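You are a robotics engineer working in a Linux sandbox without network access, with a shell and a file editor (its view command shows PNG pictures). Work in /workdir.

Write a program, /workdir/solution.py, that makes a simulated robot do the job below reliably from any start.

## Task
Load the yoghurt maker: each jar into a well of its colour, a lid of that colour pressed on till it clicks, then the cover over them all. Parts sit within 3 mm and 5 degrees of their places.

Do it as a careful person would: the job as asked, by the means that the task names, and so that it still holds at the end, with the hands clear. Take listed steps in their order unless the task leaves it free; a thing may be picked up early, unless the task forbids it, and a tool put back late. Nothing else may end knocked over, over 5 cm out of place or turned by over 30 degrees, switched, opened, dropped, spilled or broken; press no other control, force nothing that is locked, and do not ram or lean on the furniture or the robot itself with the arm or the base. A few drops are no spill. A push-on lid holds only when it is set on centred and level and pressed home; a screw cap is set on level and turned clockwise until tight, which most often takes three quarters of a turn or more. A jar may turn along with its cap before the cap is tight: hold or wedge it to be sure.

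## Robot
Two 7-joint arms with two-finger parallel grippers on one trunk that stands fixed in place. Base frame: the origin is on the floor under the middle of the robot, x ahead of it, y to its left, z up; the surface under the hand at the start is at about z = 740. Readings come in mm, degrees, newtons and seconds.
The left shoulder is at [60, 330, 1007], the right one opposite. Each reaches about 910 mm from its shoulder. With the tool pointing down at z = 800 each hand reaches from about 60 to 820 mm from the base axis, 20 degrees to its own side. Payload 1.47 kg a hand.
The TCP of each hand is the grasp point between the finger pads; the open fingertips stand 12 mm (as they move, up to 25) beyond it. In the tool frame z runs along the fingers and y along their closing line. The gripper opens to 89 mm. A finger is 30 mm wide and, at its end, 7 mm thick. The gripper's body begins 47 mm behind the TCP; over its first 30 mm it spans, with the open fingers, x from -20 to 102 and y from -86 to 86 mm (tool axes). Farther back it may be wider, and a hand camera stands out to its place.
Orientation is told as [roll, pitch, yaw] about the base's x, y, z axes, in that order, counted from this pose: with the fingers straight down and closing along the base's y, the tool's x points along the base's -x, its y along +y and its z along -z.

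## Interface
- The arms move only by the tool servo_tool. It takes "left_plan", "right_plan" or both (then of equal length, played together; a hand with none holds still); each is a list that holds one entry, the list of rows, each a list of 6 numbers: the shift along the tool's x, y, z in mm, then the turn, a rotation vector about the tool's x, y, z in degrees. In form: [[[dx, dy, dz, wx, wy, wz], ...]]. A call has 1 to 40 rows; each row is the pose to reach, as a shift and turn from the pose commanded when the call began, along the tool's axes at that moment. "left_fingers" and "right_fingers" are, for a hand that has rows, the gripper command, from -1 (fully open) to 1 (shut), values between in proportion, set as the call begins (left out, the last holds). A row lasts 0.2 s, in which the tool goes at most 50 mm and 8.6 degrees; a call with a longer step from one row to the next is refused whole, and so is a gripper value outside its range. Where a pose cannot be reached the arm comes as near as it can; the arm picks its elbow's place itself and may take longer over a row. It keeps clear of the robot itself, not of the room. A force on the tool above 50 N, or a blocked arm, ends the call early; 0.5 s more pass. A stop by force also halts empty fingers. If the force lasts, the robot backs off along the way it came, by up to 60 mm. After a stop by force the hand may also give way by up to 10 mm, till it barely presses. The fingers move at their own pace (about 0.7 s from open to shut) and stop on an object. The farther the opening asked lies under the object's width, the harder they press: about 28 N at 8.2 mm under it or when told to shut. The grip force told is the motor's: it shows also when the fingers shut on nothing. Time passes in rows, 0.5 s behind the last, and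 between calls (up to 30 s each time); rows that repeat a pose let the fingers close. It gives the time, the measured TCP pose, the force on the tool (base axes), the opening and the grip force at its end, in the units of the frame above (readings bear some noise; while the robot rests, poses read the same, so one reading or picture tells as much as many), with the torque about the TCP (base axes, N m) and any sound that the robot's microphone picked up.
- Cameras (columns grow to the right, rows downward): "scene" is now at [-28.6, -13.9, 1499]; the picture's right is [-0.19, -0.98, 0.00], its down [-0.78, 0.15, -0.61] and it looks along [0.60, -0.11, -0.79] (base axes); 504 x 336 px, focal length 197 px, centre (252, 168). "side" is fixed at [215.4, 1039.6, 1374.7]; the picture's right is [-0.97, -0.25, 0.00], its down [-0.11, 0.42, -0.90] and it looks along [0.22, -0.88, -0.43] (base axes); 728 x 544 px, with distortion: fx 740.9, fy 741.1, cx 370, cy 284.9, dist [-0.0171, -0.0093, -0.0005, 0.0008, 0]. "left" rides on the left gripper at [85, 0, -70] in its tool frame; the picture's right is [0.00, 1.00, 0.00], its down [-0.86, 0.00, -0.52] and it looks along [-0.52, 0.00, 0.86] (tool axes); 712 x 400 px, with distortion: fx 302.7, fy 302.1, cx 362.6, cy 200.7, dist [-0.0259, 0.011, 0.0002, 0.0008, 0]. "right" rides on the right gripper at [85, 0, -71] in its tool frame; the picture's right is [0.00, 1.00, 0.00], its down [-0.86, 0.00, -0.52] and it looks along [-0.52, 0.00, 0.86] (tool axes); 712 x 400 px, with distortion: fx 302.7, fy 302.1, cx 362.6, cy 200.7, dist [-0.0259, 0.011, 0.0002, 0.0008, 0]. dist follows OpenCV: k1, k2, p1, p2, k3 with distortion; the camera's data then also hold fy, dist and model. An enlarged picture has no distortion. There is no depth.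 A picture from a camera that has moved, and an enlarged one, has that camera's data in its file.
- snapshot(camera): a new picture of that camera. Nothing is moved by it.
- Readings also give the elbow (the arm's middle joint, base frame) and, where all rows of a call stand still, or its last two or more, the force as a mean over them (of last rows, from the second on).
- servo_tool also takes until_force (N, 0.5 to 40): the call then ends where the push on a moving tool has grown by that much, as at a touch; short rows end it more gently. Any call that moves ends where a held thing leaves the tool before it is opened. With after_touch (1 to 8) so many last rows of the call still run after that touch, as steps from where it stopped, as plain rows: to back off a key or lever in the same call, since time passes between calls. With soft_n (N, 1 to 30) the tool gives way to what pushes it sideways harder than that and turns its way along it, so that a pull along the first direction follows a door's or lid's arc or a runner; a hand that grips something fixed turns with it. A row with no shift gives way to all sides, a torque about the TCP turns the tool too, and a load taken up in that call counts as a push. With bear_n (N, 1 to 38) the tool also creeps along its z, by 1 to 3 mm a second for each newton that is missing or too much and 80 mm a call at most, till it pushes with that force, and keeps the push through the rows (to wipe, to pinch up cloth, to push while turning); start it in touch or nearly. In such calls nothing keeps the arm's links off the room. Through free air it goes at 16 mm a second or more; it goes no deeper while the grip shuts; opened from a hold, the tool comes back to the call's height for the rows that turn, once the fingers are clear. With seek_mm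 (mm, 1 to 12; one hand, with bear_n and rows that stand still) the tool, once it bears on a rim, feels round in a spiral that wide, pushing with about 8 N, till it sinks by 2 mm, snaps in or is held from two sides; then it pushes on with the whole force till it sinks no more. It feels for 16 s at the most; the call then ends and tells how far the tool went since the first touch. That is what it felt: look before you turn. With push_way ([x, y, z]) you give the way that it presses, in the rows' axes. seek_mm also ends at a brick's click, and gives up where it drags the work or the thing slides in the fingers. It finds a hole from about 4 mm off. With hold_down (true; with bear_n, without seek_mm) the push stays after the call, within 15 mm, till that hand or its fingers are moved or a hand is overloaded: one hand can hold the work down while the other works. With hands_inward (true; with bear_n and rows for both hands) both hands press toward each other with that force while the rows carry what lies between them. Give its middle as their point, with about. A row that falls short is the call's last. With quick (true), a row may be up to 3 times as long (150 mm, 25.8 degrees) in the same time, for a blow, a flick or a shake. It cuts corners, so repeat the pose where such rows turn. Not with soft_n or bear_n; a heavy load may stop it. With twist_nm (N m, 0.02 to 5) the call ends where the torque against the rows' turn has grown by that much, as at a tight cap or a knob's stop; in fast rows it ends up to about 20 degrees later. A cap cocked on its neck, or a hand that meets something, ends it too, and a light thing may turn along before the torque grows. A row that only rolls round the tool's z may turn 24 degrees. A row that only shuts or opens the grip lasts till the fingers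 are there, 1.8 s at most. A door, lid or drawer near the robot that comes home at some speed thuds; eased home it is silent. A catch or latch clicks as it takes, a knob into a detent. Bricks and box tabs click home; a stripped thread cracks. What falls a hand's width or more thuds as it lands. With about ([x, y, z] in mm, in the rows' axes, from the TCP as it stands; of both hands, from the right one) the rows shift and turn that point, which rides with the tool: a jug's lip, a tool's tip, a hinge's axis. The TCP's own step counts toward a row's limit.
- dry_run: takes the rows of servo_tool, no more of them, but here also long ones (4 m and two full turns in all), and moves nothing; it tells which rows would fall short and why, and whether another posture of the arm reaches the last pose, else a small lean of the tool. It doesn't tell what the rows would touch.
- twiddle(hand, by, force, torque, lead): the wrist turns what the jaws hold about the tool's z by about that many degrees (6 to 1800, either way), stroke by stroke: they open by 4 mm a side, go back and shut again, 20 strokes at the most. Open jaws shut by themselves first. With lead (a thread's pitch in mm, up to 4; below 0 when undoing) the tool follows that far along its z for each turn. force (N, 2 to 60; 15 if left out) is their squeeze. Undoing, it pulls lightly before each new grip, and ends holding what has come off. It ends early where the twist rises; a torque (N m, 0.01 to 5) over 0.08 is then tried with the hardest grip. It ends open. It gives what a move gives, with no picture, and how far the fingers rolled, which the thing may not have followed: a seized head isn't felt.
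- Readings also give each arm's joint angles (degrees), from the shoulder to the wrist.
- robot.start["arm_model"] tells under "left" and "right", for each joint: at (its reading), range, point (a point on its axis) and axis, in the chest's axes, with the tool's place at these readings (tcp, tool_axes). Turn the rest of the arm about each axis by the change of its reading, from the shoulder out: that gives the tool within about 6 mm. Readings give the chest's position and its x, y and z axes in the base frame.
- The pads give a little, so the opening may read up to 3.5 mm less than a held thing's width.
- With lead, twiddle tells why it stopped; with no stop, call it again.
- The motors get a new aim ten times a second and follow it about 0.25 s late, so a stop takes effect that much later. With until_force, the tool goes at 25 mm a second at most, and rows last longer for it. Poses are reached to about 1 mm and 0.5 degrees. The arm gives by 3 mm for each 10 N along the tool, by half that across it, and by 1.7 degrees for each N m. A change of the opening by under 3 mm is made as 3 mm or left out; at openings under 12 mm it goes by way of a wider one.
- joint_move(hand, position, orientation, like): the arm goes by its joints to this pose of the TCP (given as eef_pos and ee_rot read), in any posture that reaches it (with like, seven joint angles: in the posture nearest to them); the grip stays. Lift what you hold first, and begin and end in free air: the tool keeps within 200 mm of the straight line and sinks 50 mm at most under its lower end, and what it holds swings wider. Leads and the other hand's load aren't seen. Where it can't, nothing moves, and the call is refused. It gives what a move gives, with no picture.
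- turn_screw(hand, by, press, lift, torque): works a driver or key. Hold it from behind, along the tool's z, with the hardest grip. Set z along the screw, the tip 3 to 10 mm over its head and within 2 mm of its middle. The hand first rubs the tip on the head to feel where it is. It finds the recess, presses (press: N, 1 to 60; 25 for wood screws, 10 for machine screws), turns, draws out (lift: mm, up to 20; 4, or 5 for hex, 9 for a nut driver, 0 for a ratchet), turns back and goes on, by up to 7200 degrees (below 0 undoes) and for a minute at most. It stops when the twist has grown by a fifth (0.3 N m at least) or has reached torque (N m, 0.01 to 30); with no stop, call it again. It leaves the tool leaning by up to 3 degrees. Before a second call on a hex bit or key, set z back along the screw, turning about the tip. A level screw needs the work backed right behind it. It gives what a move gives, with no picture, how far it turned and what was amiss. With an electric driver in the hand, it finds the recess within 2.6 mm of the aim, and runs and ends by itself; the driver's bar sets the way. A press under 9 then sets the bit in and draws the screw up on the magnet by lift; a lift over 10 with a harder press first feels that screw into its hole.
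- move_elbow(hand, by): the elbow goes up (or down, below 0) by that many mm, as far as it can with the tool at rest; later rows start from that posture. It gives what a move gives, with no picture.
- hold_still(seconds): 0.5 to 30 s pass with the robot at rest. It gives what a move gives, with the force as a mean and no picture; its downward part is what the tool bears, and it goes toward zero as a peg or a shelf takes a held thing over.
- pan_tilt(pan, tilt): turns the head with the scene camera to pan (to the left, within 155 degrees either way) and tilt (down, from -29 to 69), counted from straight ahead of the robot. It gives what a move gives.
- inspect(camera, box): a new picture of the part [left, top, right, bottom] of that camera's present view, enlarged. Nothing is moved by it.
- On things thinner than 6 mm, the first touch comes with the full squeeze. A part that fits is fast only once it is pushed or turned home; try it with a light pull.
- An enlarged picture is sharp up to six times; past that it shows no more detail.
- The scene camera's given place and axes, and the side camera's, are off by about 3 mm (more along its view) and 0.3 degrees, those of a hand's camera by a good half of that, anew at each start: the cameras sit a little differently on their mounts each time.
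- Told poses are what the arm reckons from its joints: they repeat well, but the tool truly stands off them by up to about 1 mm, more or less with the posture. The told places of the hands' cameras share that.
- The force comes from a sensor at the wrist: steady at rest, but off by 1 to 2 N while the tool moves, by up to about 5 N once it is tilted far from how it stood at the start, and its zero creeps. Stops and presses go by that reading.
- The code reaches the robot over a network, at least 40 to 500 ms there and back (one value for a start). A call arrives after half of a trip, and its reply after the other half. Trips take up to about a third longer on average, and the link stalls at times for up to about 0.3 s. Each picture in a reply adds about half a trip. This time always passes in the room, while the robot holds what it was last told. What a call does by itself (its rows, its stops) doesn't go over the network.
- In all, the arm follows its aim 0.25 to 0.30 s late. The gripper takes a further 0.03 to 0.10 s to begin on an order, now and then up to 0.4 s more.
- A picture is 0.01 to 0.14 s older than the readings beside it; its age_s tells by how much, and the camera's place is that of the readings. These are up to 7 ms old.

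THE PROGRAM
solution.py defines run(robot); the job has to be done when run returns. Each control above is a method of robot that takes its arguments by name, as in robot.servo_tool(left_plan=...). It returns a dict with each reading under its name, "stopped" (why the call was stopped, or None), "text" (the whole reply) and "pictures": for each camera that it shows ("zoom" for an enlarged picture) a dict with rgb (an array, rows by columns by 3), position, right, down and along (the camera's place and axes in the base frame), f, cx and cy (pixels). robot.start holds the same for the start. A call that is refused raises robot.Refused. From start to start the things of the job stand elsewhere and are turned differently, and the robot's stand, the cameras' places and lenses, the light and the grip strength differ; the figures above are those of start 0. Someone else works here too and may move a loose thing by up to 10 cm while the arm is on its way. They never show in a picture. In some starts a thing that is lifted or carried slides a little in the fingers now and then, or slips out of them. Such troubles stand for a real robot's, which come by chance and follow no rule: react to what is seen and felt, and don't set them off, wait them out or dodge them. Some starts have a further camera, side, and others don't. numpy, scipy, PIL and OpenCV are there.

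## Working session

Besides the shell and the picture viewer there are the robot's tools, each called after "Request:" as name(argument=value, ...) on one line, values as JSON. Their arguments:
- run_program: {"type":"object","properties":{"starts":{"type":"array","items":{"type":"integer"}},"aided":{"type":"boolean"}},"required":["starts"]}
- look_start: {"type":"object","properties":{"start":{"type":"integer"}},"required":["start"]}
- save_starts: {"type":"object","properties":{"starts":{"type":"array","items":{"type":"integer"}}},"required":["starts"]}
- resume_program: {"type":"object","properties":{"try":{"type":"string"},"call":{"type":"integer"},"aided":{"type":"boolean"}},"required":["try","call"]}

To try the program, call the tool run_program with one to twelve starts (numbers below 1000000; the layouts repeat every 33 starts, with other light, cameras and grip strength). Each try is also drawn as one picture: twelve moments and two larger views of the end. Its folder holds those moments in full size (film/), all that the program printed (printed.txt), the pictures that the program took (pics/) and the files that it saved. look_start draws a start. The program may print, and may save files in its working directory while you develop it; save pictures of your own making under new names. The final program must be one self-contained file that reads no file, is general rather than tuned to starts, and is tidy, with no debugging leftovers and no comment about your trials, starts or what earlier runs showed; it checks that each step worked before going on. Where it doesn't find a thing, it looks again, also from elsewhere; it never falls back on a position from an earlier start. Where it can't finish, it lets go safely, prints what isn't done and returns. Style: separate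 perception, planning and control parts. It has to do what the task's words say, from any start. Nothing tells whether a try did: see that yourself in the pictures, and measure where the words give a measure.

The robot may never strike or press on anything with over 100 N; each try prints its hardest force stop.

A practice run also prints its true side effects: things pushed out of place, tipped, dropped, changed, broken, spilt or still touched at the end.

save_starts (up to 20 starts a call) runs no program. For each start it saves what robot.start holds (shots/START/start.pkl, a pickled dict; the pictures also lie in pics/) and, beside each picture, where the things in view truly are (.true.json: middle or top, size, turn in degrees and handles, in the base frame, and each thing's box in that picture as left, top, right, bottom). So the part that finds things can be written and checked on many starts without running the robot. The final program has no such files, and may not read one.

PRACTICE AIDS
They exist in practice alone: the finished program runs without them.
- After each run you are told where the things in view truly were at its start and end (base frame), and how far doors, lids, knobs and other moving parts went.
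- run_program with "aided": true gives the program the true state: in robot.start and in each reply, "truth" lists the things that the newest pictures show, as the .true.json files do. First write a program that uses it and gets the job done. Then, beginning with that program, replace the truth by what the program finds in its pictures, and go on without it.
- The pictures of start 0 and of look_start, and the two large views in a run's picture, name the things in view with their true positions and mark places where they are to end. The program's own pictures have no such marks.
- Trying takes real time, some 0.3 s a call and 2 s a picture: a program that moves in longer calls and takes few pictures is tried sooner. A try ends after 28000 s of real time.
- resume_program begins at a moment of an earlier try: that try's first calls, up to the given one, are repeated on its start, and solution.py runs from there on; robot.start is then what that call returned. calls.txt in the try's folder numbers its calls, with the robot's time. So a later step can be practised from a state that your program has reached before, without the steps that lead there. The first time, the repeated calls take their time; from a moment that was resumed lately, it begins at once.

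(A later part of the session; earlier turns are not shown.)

View /workdir/dev/t.png

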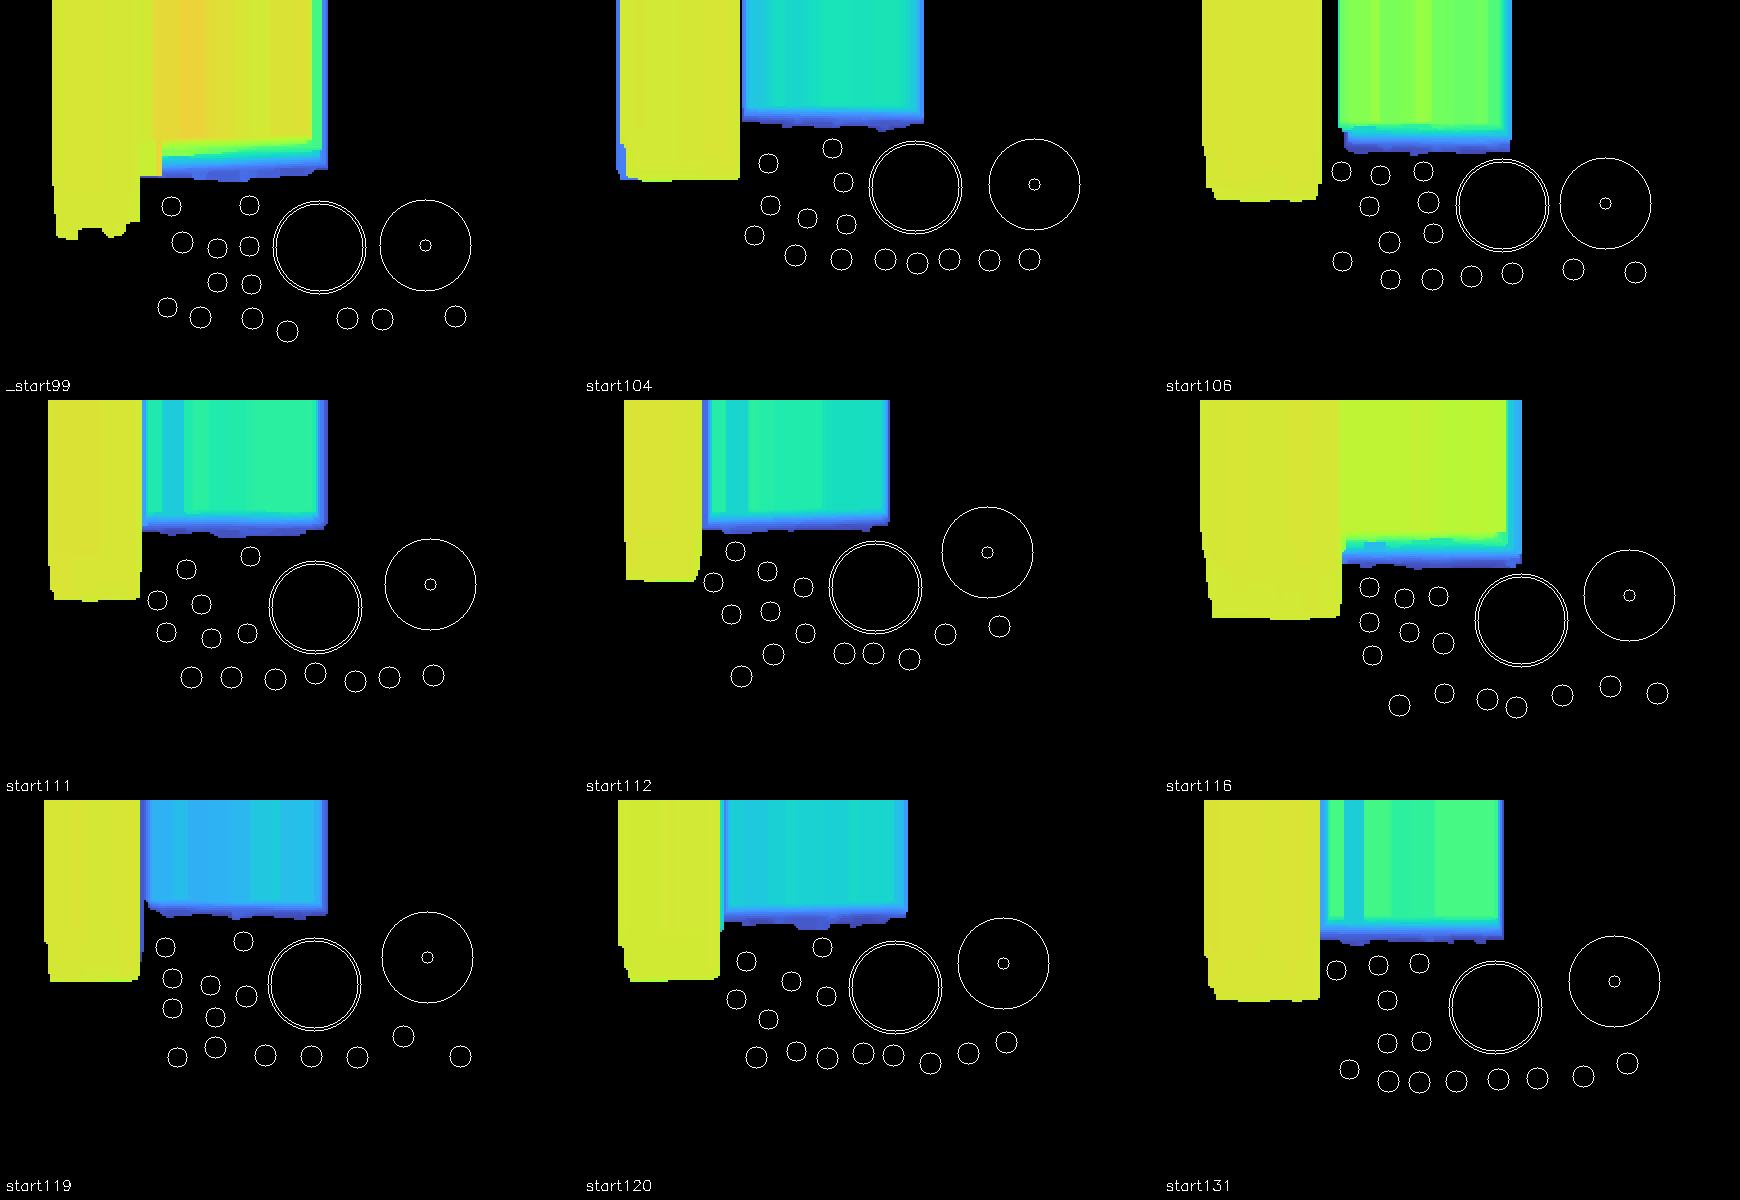

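Request:
run_program(starts=[99], aided=true)

```text
start 99: the program ran to its end; ended at 1911 s after 1091 calls; force stops 0; side effects: none; picture: runs/012_start99/film.png
truly, at the start (base frame, mm): yoghurt maker middle [580.0, -152.0, 765.0], turned -92.0 degrees; blueberry yoghurt jar middle [576.0, 103.0, 772.0], turned -176.0 degrees; maple yoghurt jar middle [581.0, 24.0, 772.0], turned -68.0 degrees; strawberry yoghurt jar middle [429.0, 230.0, 772.0], turned 46.0 degrees; maple yoghurt jar middle [486.0, 18.0, 772.0], turned -95.0 degrees; blueberry yoghurt jar middle [682.0, 220.0, 772.0], turned -104.0 degrees; strawberry yoghurt jar middle [683.0, 25.0, 772.0], turned -53.0 degrees; maple yoghurt jar middle [492.0, 103.0, 772.0], turned -107.0 degrees; yoghurt maker cover middle [584.0, -417.0, 796.0], turned -85.0 degrees; blue jar lid middle [591.0, 191.0, 747.0], turned -133.0 degrees; yellow jar lid middle [400.0, -309.0, 747.0], turned 141.0 degrees; red jar lid middle [369.0, -70.0, 747.0], turned -16.0 degrees; yellow jar lid middle [403.0, 147.0, 747.0], turned -177.0 degrees; blue jar lid middle [407.0, -490.0, 747.0], turned 114.0 degrees; red jar lid middle [402.0, 16.0, 747.0], turned 5.0 degrees; yellow jar lid middle [401.0, -221.0, 747.0], turned 171.0 degrees
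truly, at the end (base frame, mm): yoghurt maker middle [580.0, -152.0, 765.0], turned -92.0 degrees; blueberry yoghurt jar middle [649.0, -124.0, 810.0], turned -161.0 degrees; maple yoghurt jar middle [532.0, -209.0, 810.0], turned -88.0 degrees; strawberry yoghurt jar middle [595.0, -226.0, 810.0], turned 0.0 degrees; maple yoghurt jar middle [484.0, 13.0, 766.0], turned -150.0 degrees; blueberry yoghurt jar middle [505.0, -150.0, 810.0], turned -86.0 degrees; strawberry yoghurt jar middle [600.0, -81.0, 810.0], turned -64.0 degrees; maple yoghurt jar middle [647.0, -187.0, 810.0], turned -139.0 degrees; yoghurt maker cover middle [584.0, -417.0, 796.0], turned -85.0 degrees; blue jar lid middle [591.0, 191.0, 747.0], turned -133.0 degrees; yellow jar lid middle [400.0, -309.0, 747.0], turned 141.0 degrees; red jar lid middle [369.0, -70.0, 747.0], turned -16.0 degrees; yellow jar lid middle [403.0, 147.0, 747.0], turned -177.0 degrees; blue jar lid middle [407.0, -490.0, 747.0], turned 114.0 degrees; red jar lid middle [402.0, 16.0, 747.0], turned 5.0 degrees; yellow jar lid middle [401.0, -221.0, 747.0], turned 171.0 degrees
seat yellow jar of well 6 True -1.2 [-0.2  0.1  0.2]
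seat red jar of well 5 True -2.2 [-0.3 -0.3  0.8]
seat blue jar of well 0 True 1.7 [0.7 0.8 0.6]
seat yellow jar of well 4 True -1.6 [-0.3  0.   0.5]
seat red jar of well 1 True 1.8 [-0.5  0.5  0.3]
seat blue jar of well 3 True 0.6 [-0.3  0.3  0.3]
Setback: the yellow jar slipped out of the fingers
Setback: no jar for the places left is in sight and in reach
Setback: no jar for the places left is in sight and in reach
Setback: no jar for the places left is in sight and in reach
Setback: no jar for the places left is in sight and in reach
Setback: no jar for the places left is in sight and in reach
Setback: no jar for the places left is in sight and in reach
Setback: no jar for the places left is in sight and in reach
Setback: no jar for the places left is in sight and in reach
Setback: no jar for the places left is in sight and in reach
Setback: no jar for the places left is in sight and in reach
Setback: no jar for the places left is in sight and in reach
Setback: no jar for the places left is in sight and in reach
Setback: no jar for the places left is in sight and in reach
Not done: the yellow jar of well 2 is not in place
Not done: the blue lid of well 0 is not in place
Not done: the red lid of well 1 is not in place
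Not done: the yellow lid of well 2 is not in place
Not done: the blue lid of well 3 is not in place
Not done: the yellow lid of well 4 is not in place
Not done: the red lid of well 5 is not in place
Not done: the yellow lid of well 6 is not in place
Not done: the cover is not in place
```

```bash
cd /workdir; ls; ls runs | tail -20; wc -l src/*; ls runs/012_start99; cat runs/012_start99/printed.txt | head -120
```

```text
__pycache__
dev
pics
runs
shots
solution.py
src
start0
003_start5
004_start0
005_start0
006_start0
007_start0
008_start13
008_start2
009_start104
009_start106
009_start111
009_start112
009_start116
009_start119
009_start120
009_start129
009_start131
009_start99
010_start99
011_start99
012_start99
  219 src/0_model.py
  292 src/1a_view.py
  142 src/1b_find.py
   52 src/1c_room.py
  287 src/2_planning.py
  114 src/3a_arm.py
  290 src/3b_job.py
 1396 total
calls.txt
film
film.png
log.pkl
pics
printed.txt
solution.py
seat yellow jar of well 6 True -1.2 [-0.2  0.1  0.2]
seat red jar of well 5 True -2.2 [-0.3 -0.3  0.8]
seat blue jar of well 0 True 1.7 [0.7 0.8 0.6]
seat yellow jar of well 4 True -1.6 [-0.3  0.   0.5]
seat red jar of well 1 True 1.8 [-0.5  0.5  0.3]
seat blue jar of well 3 True 0.6 [-0.3  0.3  0.3]
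Setback: the yellow jar slipped out of the fingers
Setback: no jar for the places left is in sight and in reach
Setback: no jar for the places left is in sight and in reach
Setback: no jar for the places left is in sight and in reach
Setback: no jar for the places left is in sight and in reach
Setback: no jar for the places left is in sight and in reach
Setback: no jar for the places left is in sight and in reach
Setback: no jar for the places left is in sight and in reach
Setback: no jar for the places left is in sight and in reach
Setback: no jar for the places left is in sight and in reach
Setback: no jar for the places left is in sight and in reach
Setback: no jar for the places left is in sight and in reach
Setback: no jar for the places left is in sight and in reach
Setback: no jar for the places left is in sight and in reach
Not done: the yellow jar of well 2 is not in place
Not done: the blue lid of well 0 is not in place
Not done: the red lid of well 1 is not in place
Not done: the yellow lid of well 2 is not in place
Not done: the blue lid of well 3 is not in place
Not done: the yellow lid of well 4 is not in place
Not done: the red lid of well 5 is not in place
Not done: the yellow lid of well 6 is not in place
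Not done: the cover is not in place
```

```bash
cd /workdir; cat src/0_model.py src/1a_view.py
```

```text
"""Load the yoghurt maker: jars into the wells of their colour, lids on, cover over all.

The file has four parts: the model of the parts and the hand, perception (pictures to
positions), planning (positions to grasps and routes) and control (moves and their checks).
Lengths are in mm, angles in degrees, forces in N, all in the robot's base frame.
"""
import copy
import functools
import itertools
from collections import Counter
from dataclasses import dataclass, field

import cv2
import numpy as np
from scipy import ndimage
from scipy.spatial import ConvexHull
from scipy.spatial.transform import Rotation

# ======================================================================================
# Model: the parts, the hand and what is known of the table
# ======================================================================================

UP = np.array([0.0, 0.0, 1.0])
SIDES = ("left", "right")
COLOURS = ("red", "yellow", "blue")
NOMINAL_TABLE_Z = 740.0

# Heights count from a part's own underside.
JAR_R, JAR_H = 26.0, 64.0
LABEL_R, LABEL_LOW, LABEL_HIGH = 26.2, 18.5, 42.5
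YOGHURT_R, YOGHURT_H = 22.0, 50.0
LID_R, LID_H = 28.0, 15.0
LID_SEAT = 53.3                      # a closed lid's underside over its jar's underside
COVER_R, COVER_H = 115.0, 87.0
KNOB_R, KNOB_H, KNOB_BEVEL = 16.0, 112.0, 3.5
MAKER_R, LEDGE_H = 118.0, 30.0       # the cover stands on the ledge
DECK_R, DECK_H = 110.0, 38.0         # the jars stand on the deck
WELLS, WELL_CIRCLE_R = 7, 75.0
RIM_INNER_R, RIM_OUTER_R, RIM_H = 27.3, 31.2, 50.0

RADIUS = {"jar": JAR_R, "lid": LID_R, "cover": COVER_R}
HEIGHT = {"jar": JAR_H, "lid": LID_H, "cover": KNOB_H}
GRIP_WIDTH = {"jar": 2 * JAR_R, "lid": 2 * LID_R, "cover": 2 * KNOB_R}
APPROACH_GAP = {"jar": 13.0, "lid": 13.0, "cover": 20.0}   # opening beyond the grip width
RELEASE_GAP = 8.0

FULL_OPENING = 88.8
FINGER_HALF_WIDTH, FINGER_CORNER_R = 16.3, 4.0


def level(angle):
    """Horizontal unit vector(s) at that angle from the x axis."""
    a = np.radians(angle)
    return np.stack([np.cos(a), np.sin(a), np.zeros_like(a)], axis=-1)


def unit(v):
    return v / (np.linalg.norm(v, axis=-1, keepdims=True) + 1e-12)


def flat_distance(a, b):
    return np.linalg.norm(np.asarray(a)[..., :2] - np.asarray(b)[..., :2], axis=-1)


def attitude(heading, tilt):
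    """Tool axes (as columns) with a level closing line.

    The camera's side of the hand faces `heading`; the fingers lean that way by `tilt`.
    """
    heading, tilt = np.broadcast_arrays(np.asarray(heading, float), np.radians(tilt))
    ahead, cos, sin = level(heading), np.cos(tilt)[..., None], np.sin(tilt)[..., None]
    x, z = cos * ahead + sin * UP, sin * ahead - cos * UP
    return np.stack([x, np.cross(z, x), z], axis=-1)


def fingertip(opening):
    """How far the fingertips stand beyond the TCP: the linkage extends them as they shut."""
    across = 35.47 - (FULL_OPENING - opening) / 2
    return np.sqrt(55.0 ** 2 - across ** 2) - 29.95


def finger_boxes(opening):
    """The fingers and their linkage as boxes (low corner, high corner) in the tool frame."""
    pad, tip = opening / 2, fingertip(opening)
    parts = [(FINGER_HALF_WIDTH, pad, pad + 7, tip - 42, tip),
             (8.5, pad + 7, pad + 13, tip - 42, tip - 10),
             (18.0, pad - 3, pad + 21, tip - 56, tip - 42),
             (15.0, pad + 21, pad + 32, tip - 70, tip - 49),
             (15.0, pad + 32, pad + 42, tip - 78, tip - 59)]
    boxes = []
    for half, inner, outer, back, front in parts:
        boxes.append(((-half, inner, back), (half, outer, front)))
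        boxes.append(((-half, -outer, back), (half, -inner, front)))
    return np.array(boxes)


@dataclass(eq=False)
class Part:
    """A jar, a lid or the cover. `base` is the middle of its underside."""
    kind: str
    colour: str
    base: np.ndarray
    times_staged: int = 0
    setbacks: int = 0

    def __str__(self):
        return f"{self.colour} {self.kind}".strip()

    def columns(self):
        """Upright cylinders (x, y, radius, bottom, top) that enclose it."""
        x, y, z = self.base
        if self.kind == "cover":
            return [(x, y, COVER_R, z, z + COVER_H), (x, y, KNOB_R, z, z + KNOB_H)]
        return [(x, y, RADIUS[self.kind], z, z + HEIGHT[self.kind])]


@dataclass(eq=False)
class Seat:
    """A place in the maker for one part; `well` is None for the cover's."""
    kind: str
    colour: str
    well: int
    filled: bool = False
    offset: np.ndarray = field(default_factory=lambda: np.zeros(3))   # play in the well

    def __str__(self):
        return self.kind if self.well is None else f"{self.colour} {self.kind} of well {self.well}"


@dataclass
class Grip:
    """A part in the fingers. Its underside is at `offset` in the tool frame, and it stands
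    upright when the hand has that `tilt`. It was taken at `heading`."""
    part: Part
    offset: np.ndarray
    tilt: float
    heading: float


class Maker:
    def __init__(self, base, yaw, colours):
        self.base, self.yaw, self.colours = np.array(base, float), yaw, list(colours)
        self.seats = {kind: [Seat(kind, c, i) for i, c in enumerate(colours)]
                      for kind in ("jar", "lid")}
        self.seats["cover"] = [Seat("cover", "", None)]

    def well(self, index):
        """The middle of a well's floor."""
        return self.base + WELL_CIRCLE_R * level(self.yaw + index * 360 / WELLS) + DECK_H * UP

    def place(self, seat):
        """Where the underside of the part in that seat belongs."""
        if seat.kind == "cover":
            return self.base + LEDGE_H * UP
        jar = self.well(seat.well) + self.seats["jar"][seat.well].offset
        return jar if seat.kind == "jar" else jar + LID_SEAT * UP

    def part_in(self, seat):
        return Part(seat.kind, seat.colour, self.place(seat))

    def vacant(self, kind):
        """Seats of that kind that can take a part now."""
        return [s for s in self.seats[kind] if not s.filled
                and (kind != "lid" or self.seats["jar"][s.well].filled)]

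    def contents(self):
        return [self.part_in(s) for seats in self.seats.values() for s in seats if s.filled]

    def columns(self):
        x, y, z = self.base
        return [(x, y, MAKER_R, z, z + LEDGE_H), (x, y, DECK_R, z, z + RIM_H)]


@dataclass
class World:
    maker: Maker
    loose: list                      # parts that still lie about
    room: object = None              # the obstacles that aren't part of the job
    known_table: list = field(default_factory=list)   # spots where parts were seen standing

    @property
    def table_z(self):
        return self.maker.base[2]

    def columns(self, without=()):
        parts = [p for p in self.loose if p not in without] + self.maker.contents()
        return np.array(self.maker.columns() + [c for p in parts for c in p.columns()])

    def missing(self):
        """(kind, colour) of the parts that are neither in the maker nor known to lie about."""
        wanted = Counter((s.kind, s.colour) for seats in self.maker.seats.values() for s in seats if not s.filled)
        return list((wanted - Counter((p.kind, p.colour) for p in self.loose)).elements())

    def take_over(self, earlier):
        """Keep what an earlier look at the table has taught."""
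        self.known_table = [self.maker.base] + [part.base for part in self.loose]
        if earlier:
            self.room = earlier.room
            self.known_table += earlier.known_table
            for part, old in itertools.product(self.loose, earlier.loose):
                if part.kind == old.kind and flat_distance(part.base, old.base) < 20:
                    part.times_staged, part.setbacks = old.times_staged, old.setbacks


class Room:
    """Heights of the furniture and other things round the job, and distances from them."""

    def __init__(self, corner, cell, heights, table_z):
        self.cell = cell
        self.origin = np.array([*corner, table_z])
        levels = table_z + cell * np.arange(int(450 / cell))
        free = levels > heights[..., None]
        self.heights = heights
        self.distance = (ndimage.distance_transform_edt(free).astype(np.float32) * cell
                         if not free.all() else np.full(free.shape, 1e3, np.float32))

    def clearance(self, points):
        index = np.moveaxis((points - self.origin) / self.cell, -1, 0)
        return ndimage.map_coordinates(self.distance, index, order=1, mode="nearest")


# ======================================================================================
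# Perception: from pictures to the places of the parts and the heights of the room
# ======================================================================================

# Weights of R, G and B that make a surface stand out from what lies round it.
SIGNAL = {"red": (1, -1, 0), "yellow": (0.5, 0.5, -1), "blue": (-1, 0, 1),
          "pale": (0.6, 0.4, 0), "dark": (-0.4, -0.4, -0.2)}
PALE = len(COLOURS)                  # the channel of View.tints that follows the colours
EDGE_STEP, EDGE_BLUR, LEAST_EDGE = 0.5, 0.9, 2.0       # pixels, pixels, grey levels a pixel


def ramp(value, low, high):
    return np.clip((value - low) / (high - low), 0, 1)


def remap(image, pixels, outside=0):
    """The image at these (column, row) places, of any array shape."""
    flat = pixels.reshape(-1, 2).astype(np.float32)
    padded = np.resize(flat, (len(flat) // 512 + 1, 512, 2))
    values = cv2.remap(image, padded, None, cv2.INTER_LINEAR, borderValue=(outside,) * 4)
    return values.reshape(-1, *image.shape[2:])[:len(flat)].reshape(pixels.shape[:-1] + image.shape[2:])


def picture_axes(picture):
    """The camera's right, down and along, as rows."""
    return Rotation.from_matrix([picture["right"], picture["down"], picture["along"]]).as_matrix()


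class Camera:
    """How a camera sits on its hand: as told, and how far it truly is from there (`shift`)."""

    def __init__(self, picture, tool_position, tool_axes):
        self.place = (picture["position"] - tool_position) @ tool_axes
        self.turn = picture_axes(picture) @ tool_axes
        self.shift = np.zeros(3)

    def calibrate(self, pictures):
        """Find the shift from where the fully open fingers show in these pictures."""
        errors = []
        for view in (View(picture, self, None) for picture in pictures):
            fit = fit_outline([view], finger_outline, view.tool_position, view.tool_axes,
                              (7.5, 7.5, 10.5), 4 * view.tool_axes.T)
            if fit.holds(0.8):
                errors.append((view.tool_position - fit.origin) @ view.tool_axes)
        if errors:
            self.shift = self.shift + np.median(errors, axis=0)


class View:
    """A picture from a hand's camera; the fingers, standing at `opening`, are masked out."""

    def __init__(self, picture, camera, opening):
        self.rgb, self.opening = np.asarray(picture["rgb"], np.float32), opening
        self.axes = picture_axes(picture)
        self.tool_axes = self.axes.T @ camera.turn
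        self.tool_position = picture["position"] - self.tool_axes @ camera.place
        self.eye = picture["position"] + self.tool_axes @ camera.shift
        self.focal = np.array([picture["f"], picture.get("fy", picture["f"])])
        self.centre = np.array([picture["cx"], picture["cy"]]) - 0.5
        self.distortion = np.array(picture.get("dist", np.zeros(5)), float)

    def project(self, points):
        local = (points - self.eye) @ self.axes.T
        x, y = np.moveaxis(np.clip(local[..., :2] / np.maximum(local[..., 2:], 1), -2.5, 2.5), -1, 0)
        k1, k2, p1, p2, k3 = self.distortion
        square = np.minimum(x * x + y * y, 2.5)
        radial = 1 + square * (k1 + square * (k2 + square * k3))
        bent = np.stack([x * radial + 2 * p1 * x * y + p2 * (square + 2 * x * x),
                         y * radial + 2 * p2 * x * y + p1 * (square + 2 * y * y)], axis=-1)
        return bent * self.focal + self.centre

    def from_tool(self, points):
        return self.tool_position + points @ self.tool_axes.T

    def clear(self):
        """1 where the picture shows the room, 0 on the fingers and along the border."""
        mask = np.zeros(self.rgb.shape[:2], np.uint8)
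        mask[4:-4, 4:-4] = 1
        for box in finger_boxes(self.opening) if self.opening else ():
            corners = self.project(self.from_tool(np.array(list(itertools.product(*box.T)))))
            cv2.fillConvexPoly(mask, cv2.convexHull(np.round(corners).astype(np.int32)), 0)
        return cv2.erode(mask, np.ones((5, 5))).astype(np.float32)

    def tints(self, table):
        """How red, yellow, blue and pale each pixel is against the table at these points, 0 to 1."""
        r, g, b = np.moveaxis(np.log(cv2.GaussianBlur(self.rgb, (0, 0), 1.0) + 8), -1, 0)
        layers = np.dstack([r - g, b - g, r])
        seen = table[self.sees(table)]
        usual = remap(layers, self.project(seen)) if len(seen) > 30 else layers.reshape(-1, 3)
        warm, cool, bright = np.moveaxis(layers - np.median(usual, axis=0), -1, 0)
        return np.dstack([ramp(warm - 0.4 * abs(cool), 0.16, 0.3),
                          ramp(-cool - 0.5 * abs(warm) - 0.3 * np.maximum(warm + cool, 0), 0.05, 0.12),
                          ramp(np.minimum(cool - warm, 3 * cool), 0.07, 0.16),
                          ramp(bright, -0.05, 0.25)]).astype(np.float32)

    def sees(self, points, columns=()):
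        """Which points lie in the clear part of the picture and behind none of the columns."""
        seen = remap(self.clear, self.project(points)) > 0.99
        rays = self.eye - points
        for x, y, radius, bottom, top in columns:
            start, end = (np.clip((z - points[:, 2]) / rays[:, 2], 0, 1) for z in (bottom, top))
            to_axis = (x, y) - points[:, :2]
            nearest = (to_axis * rays[:, :2]).sum(axis=1) / ((rays[:, :2] ** 2).sum(axis=1) + 1e-9)
            miss = to_axis - np.clip(nearest, start, end)[:, None] * rays[:, :2]
            seen &= (end <= start) | (np.linalg.norm(miss, axis=1) > radius + 1)
        return seen

    def edge_slopes(self, edges, reach):
        """For each edge point its pixel, its inward normal and the signal's slope along that."""
        pixels = self.project(edges.points)
        normals = unit(self.project(edges.points + 0.1 * edges.tangents) - pixels)[:, ::-1] * (1, -1)
        inward = self.project(edges.points + 0.1 * edges.inward) - pixels
        normals *= np.sign((inward * normals).sum(axis=1))[:, None]
        count = int(np.ceil(reach / EDGE_STEP)) + 4
        steps = np.arange(-count, count + 1) * EDGE_STEP
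        lines = pixels[:, None] + steps[:, None] * normals[:, None]
        sideways = normals[:, None, ::-1] * (1, -1)
        colour = sum(remap(self.rgb, lines + k * sideways) for k in (-1, 0, 1)) / 3
        signal = (colour * edges.signals[:, None]).sum(axis=-1)
        slopes = ndimage.gaussian_filter1d(signal, EDGE_BLUR / EDGE_STEP, order=1, mode="nearest")
        return pixels, normals, steps, slopes / EDGE_STEP


# ---- Outlines: the edges that a thing shows to an eye, in the thing's own frame ----

@dataclass
class Edges:
    """Points on edges. The signal rises from a point toward its `inward` side."""
    points: np.ndarray
    tangents: np.ndarray
    inward: np.ndarray
    signals: np.ndarray

    @staticmethod
    def of(points, tangents, inward, surface):
        return Edges(*np.broadcast_arrays(points, tangents, inward, np.array(SIGNAL[surface], float)))

    @staticmethod
    def joined(several):
        return Edges(*(np.vstack(arrays) for arrays in zip(*(vars(e).values() for e in several))))

    def __getitem__(self, keep):
        return Edges(*(array[keep] for array in vars(self).values()))

    def placed(self, origin, axes):
        return Edges(origin + self.points @ axes.T, self.tangents @ axes.T, self.inward @ axes.T, self.signals)


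def circle(eye, radius, height, facing, inward, surface, middle=0.0, count=60):
    """The stretch of a level circle whose outside faces the eye by a cosine within `facing`.

    `inward` is (outward, upward): the way into the surface from that circle.
    """
    out = level(np.arange(count) * 360 / count)
    points = middle + radius * out + height * UP
    cosine = (unit(eye - points) * out).sum(axis=1)
    edges = Edges.of(points, np.cross(UP, out), inward[0] * out + inward[1] * UP, surface)
    return edges[(cosine > facing[0]) & (cosine < facing[1])]


def flanks(eye, radius, low, high, surface):
    """The two sides of an upright cylinder, if the eye sees it obliquely."""
    across = np.hypot(*eye[:2])
    heights = np.linspace(low, high, 6 if across > 0.3 * eye[2] + radius else 0)
    spread = np.degrees(np.arccos(min(radius / across, 1)))
    out = level(np.degrees(np.arctan2(eye[1], eye[0])) + np.repeat([-spread, spread], len(heights)))
    return Edges.of(radius * out + np.tile(heights, 2)[:, None] * UP, UP, -out, surface)


NEAR, FAR, ALL_ROUND = (0.1, 1), (-1, -0.02), (-1, 1)


def outline(kind, colour, eye, in_well=False):
    if kind == "lid":
        return Edges.joined([circle(eye, LID_R - 0.25, LID_H - 0.5, FAR, (-1, 0), colour),
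                             circle(eye, LID_R, 0, NEAR, (0, 1), colour)])
    if kind == "jar":
        return Edges.joined([circle(eye, LABEL_R, LABEL_HIGH, NEAR, (0, -1), colour),
                             circle(eye, LABEL_R, LABEL_LOW, (1, 1) if in_well else NEAR, (0, 1), colour),
                             circle(eye, YOGHURT_R, YOGHURT_H, FAR, (-1, 0), "pale"),
                             flanks(eye, LABEL_R, LABEL_LOW + 3, LABEL_HIGH - 3, colour)])
    return Edges.joined([circle(eye, COVER_R, 0, ALL_ROUND, (-1, 0), "dark", count=120),
                         circle(eye, KNOB_R - 1, KNOB_H - 2, FAR, (-1, 0), "pale", count=40),
                         flanks(eye, KNOB_R, COVER_H + 4, KNOB_H - 5, "pale")])


def rim_outline(maker, eye):
    """The coloured rims of the wells, in the maker's frame."""
    several = []
    middles = WELL_CIRCLE_R * level(np.arange(WELLS) * 360 / WELLS)
    for middle, seat in zip(middles, maker.seats["jar"]):
        arcs = [(RIM_OUTER_R, RIM_H, FAR, (-1, 0)), (RIM_OUTER_R, DECK_H, NEAR, (0, 1))]
        if not seat.filled:
            arcs += [(RIM_INNER_R, RIM_H, NEAR, (1, 0)), (RIM_INNER_R, DECK_H, (-1, -0.1), (0, 1))]
        edges = Edges.joined([circle(eye, *arc, seat.colour, middle, 40) for arc in arcs])
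        nearest = np.sort(flat_distance(edges.points[:, None], middles), axis=1)
        several.append(edges[nearest[:, 1] > RIM_OUTER_R + 6])
    return Edges.joined(several)


def finger_outline(eye):
    """Edges of the fully open fingers, in the tool frame."""
    pad = FULL_OPENING / 2
    lines = [((16, pad + 3.3, 8.7), (16, pad + 6.1, 8.7), (0, 0, -1)),
             ((-11, pad, 10.6), (11, pad, 10.6), (0, 1, 0)),
             ((-15, pad, 7), (-15, pad, -20), (0, 1, 0)),
             ((16, pad + 6.43, 9), (16, pad + 6.43, -2), (0, -1, 0)),
             ((16, pad + 7.25, -8), (16, pad + 7.25, -20), (0, -1, 0))]
    return Edges.joined([Edges.of(np.linspace(start, end, 12), unit(end - start), inward, "dark")
                         for start, end, inward in np.vstack([lines, np.multiply(lines, (1, -1, 1))])])


# ---- Fitting outlines to pictures ----

@dataclass
class Fit:
    origin: np.ndarray
    axes: np.ndarray
    support: float                   # the share of the visible outline that the pictures bear out
    count: int                       # the number of outline points that they bear out

    def holds(self, support=0.5, count=16):
        return self.support >= support and self.count >= count


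def fit_outline(views, shape, origin, axes, search, shifts, turns=(), columns=()):
    """Move a thing till its outline, shape(eye), lies on the edges in the views.

    `shifts` and `turns` are its freedoms: vectors as long as it may be expected to be off, in
    mm and degrees. `search` tells how many mm it is first searched for along each shift.
    """
    shifts, turns = np.array(shifts, float), np.radians(np.reshape(turns, (-1, 3)))
    state, result = np.zeros(len(shifts) + len(turns)), Fit(origin, axes, 0.0, 0)

    def measure(reach_mm, reach_pixels):
        """For each view: how its edge points move with each freedom, and the slopes across them."""
        for view in views:
            edges = shape((view.eye - result.origin) @ result.axes).placed(result.origin, result.axes)
            edges = edges[view.sees(edges.points, columns)]
            if len(edges.points) < 5:
                continue
            scale = view.focal[0] / np.median((edges.points - view.eye) @ view.axes[2])
            pixels, normals, steps, slopes = view.edge_slopes(edges, reach_pixels + reach_mm * scale)
            moves = [*shifts, *(np.cross(turn, edges.points - result.origin) for turn in turns)]
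            rates = [((view.project(edges.points + 0.01 * m) - pixels) * normals).sum(axis=1) for m in moves]
            yield 100 * np.array(rates).T, steps, slopes, scale

    def apply(change):
        state[:] += change
        result.origin = origin + state[:len(shifts)] @ shifts
        result.axes = Rotation.from_rotvec(state[len(shifts):] @ turns).as_matrix() @ axes

    spans = [0.75 * np.arange(-int(mm / 0.75), int(mm / 0.75) + 1) for mm in search]
    grid = np.array(list(itertools.product(*spans))) / np.linalg.norm(shifts, axis=1)
    merit = -1e-3 * (grid ** 2).sum(axis=1)
    for rates, steps, slopes, scale in measure(np.linalg.norm(search), 1):
        strength = ndimage.maximum_filter1d(np.sqrt(np.clip(slopes - 1, 0, 16)), 1 + 2 * int(1 + 0.5 * scale))
        index = np.clip(np.round((rates[:, :len(shifts)] @ grid.T - steps[0]) / EDGE_STEP), 0, len(steps) - 1)
        merit += np.take_along_axis(strength, index.astype(int), axis=1).sum(axis=0)
    apply(np.pad(grid[merit.argmax()], (0, len(turns))))

    for reach in (1.5, 0.8, 0.5):
        found = [(rates, *strongest(steps, slopes), np.full(len(rates), 0.4 + 0.15 * scale))
                 for rates, steps, slopes, scale in measure(reach, 1)]
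        if not found:
            break
        rates, offsets, strengths, scatter = (np.concatenate(column) for column in zip(*found))
        trust = ramp(strengths, LEAST_EDGE, 3 * LEAST_EDGE) / scatter ** 2
        change = np.zeros_like(state)
        for softness in (4, 2, 1, 1, 1):
            weights = trust / (1 + ((offsets - rates @ change) / (softness * scatter)) ** 2) ** 2
            change = np.linalg.solve(rates.T * weights @ rates + PRIOR_WEIGHT * np.eye(len(state)),
                                     rates.T * weights @ offsets - PRIOR_WEIGHT * state)
        apply(change)
        borne_out = (strengths > LEAST_EDGE) & (abs(offsets - rates @ change) < 2 * scatter)
        result.support, result.count = borne_out.mean(), borne_out.sum()
    return result


PRIOR_WEIGHT = 4.0                   # neighbouring edge points err alike, so they count for less


def strongest(steps, slopes):
    """Where each row of slopes has its highest peak, to a fraction of a step, and how high."""
    before, at, after = slopes[:, 2:-4], slopes[:, 3:-3], slopes[:, 4:-2]
    peaks = np.where((at >= before) & (at > after), at, 0)
    best = np.arange(len(slopes)), peaks.argmax(axis=1)
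    fraction = (before - after)[best] / (2 * (before - 2 * at + after)[best] - 1e-9)
    return steps[best[1] + 3] + EDGE_STEP * np.clip(fraction, -0.5, 0.5), peaks[best]
```

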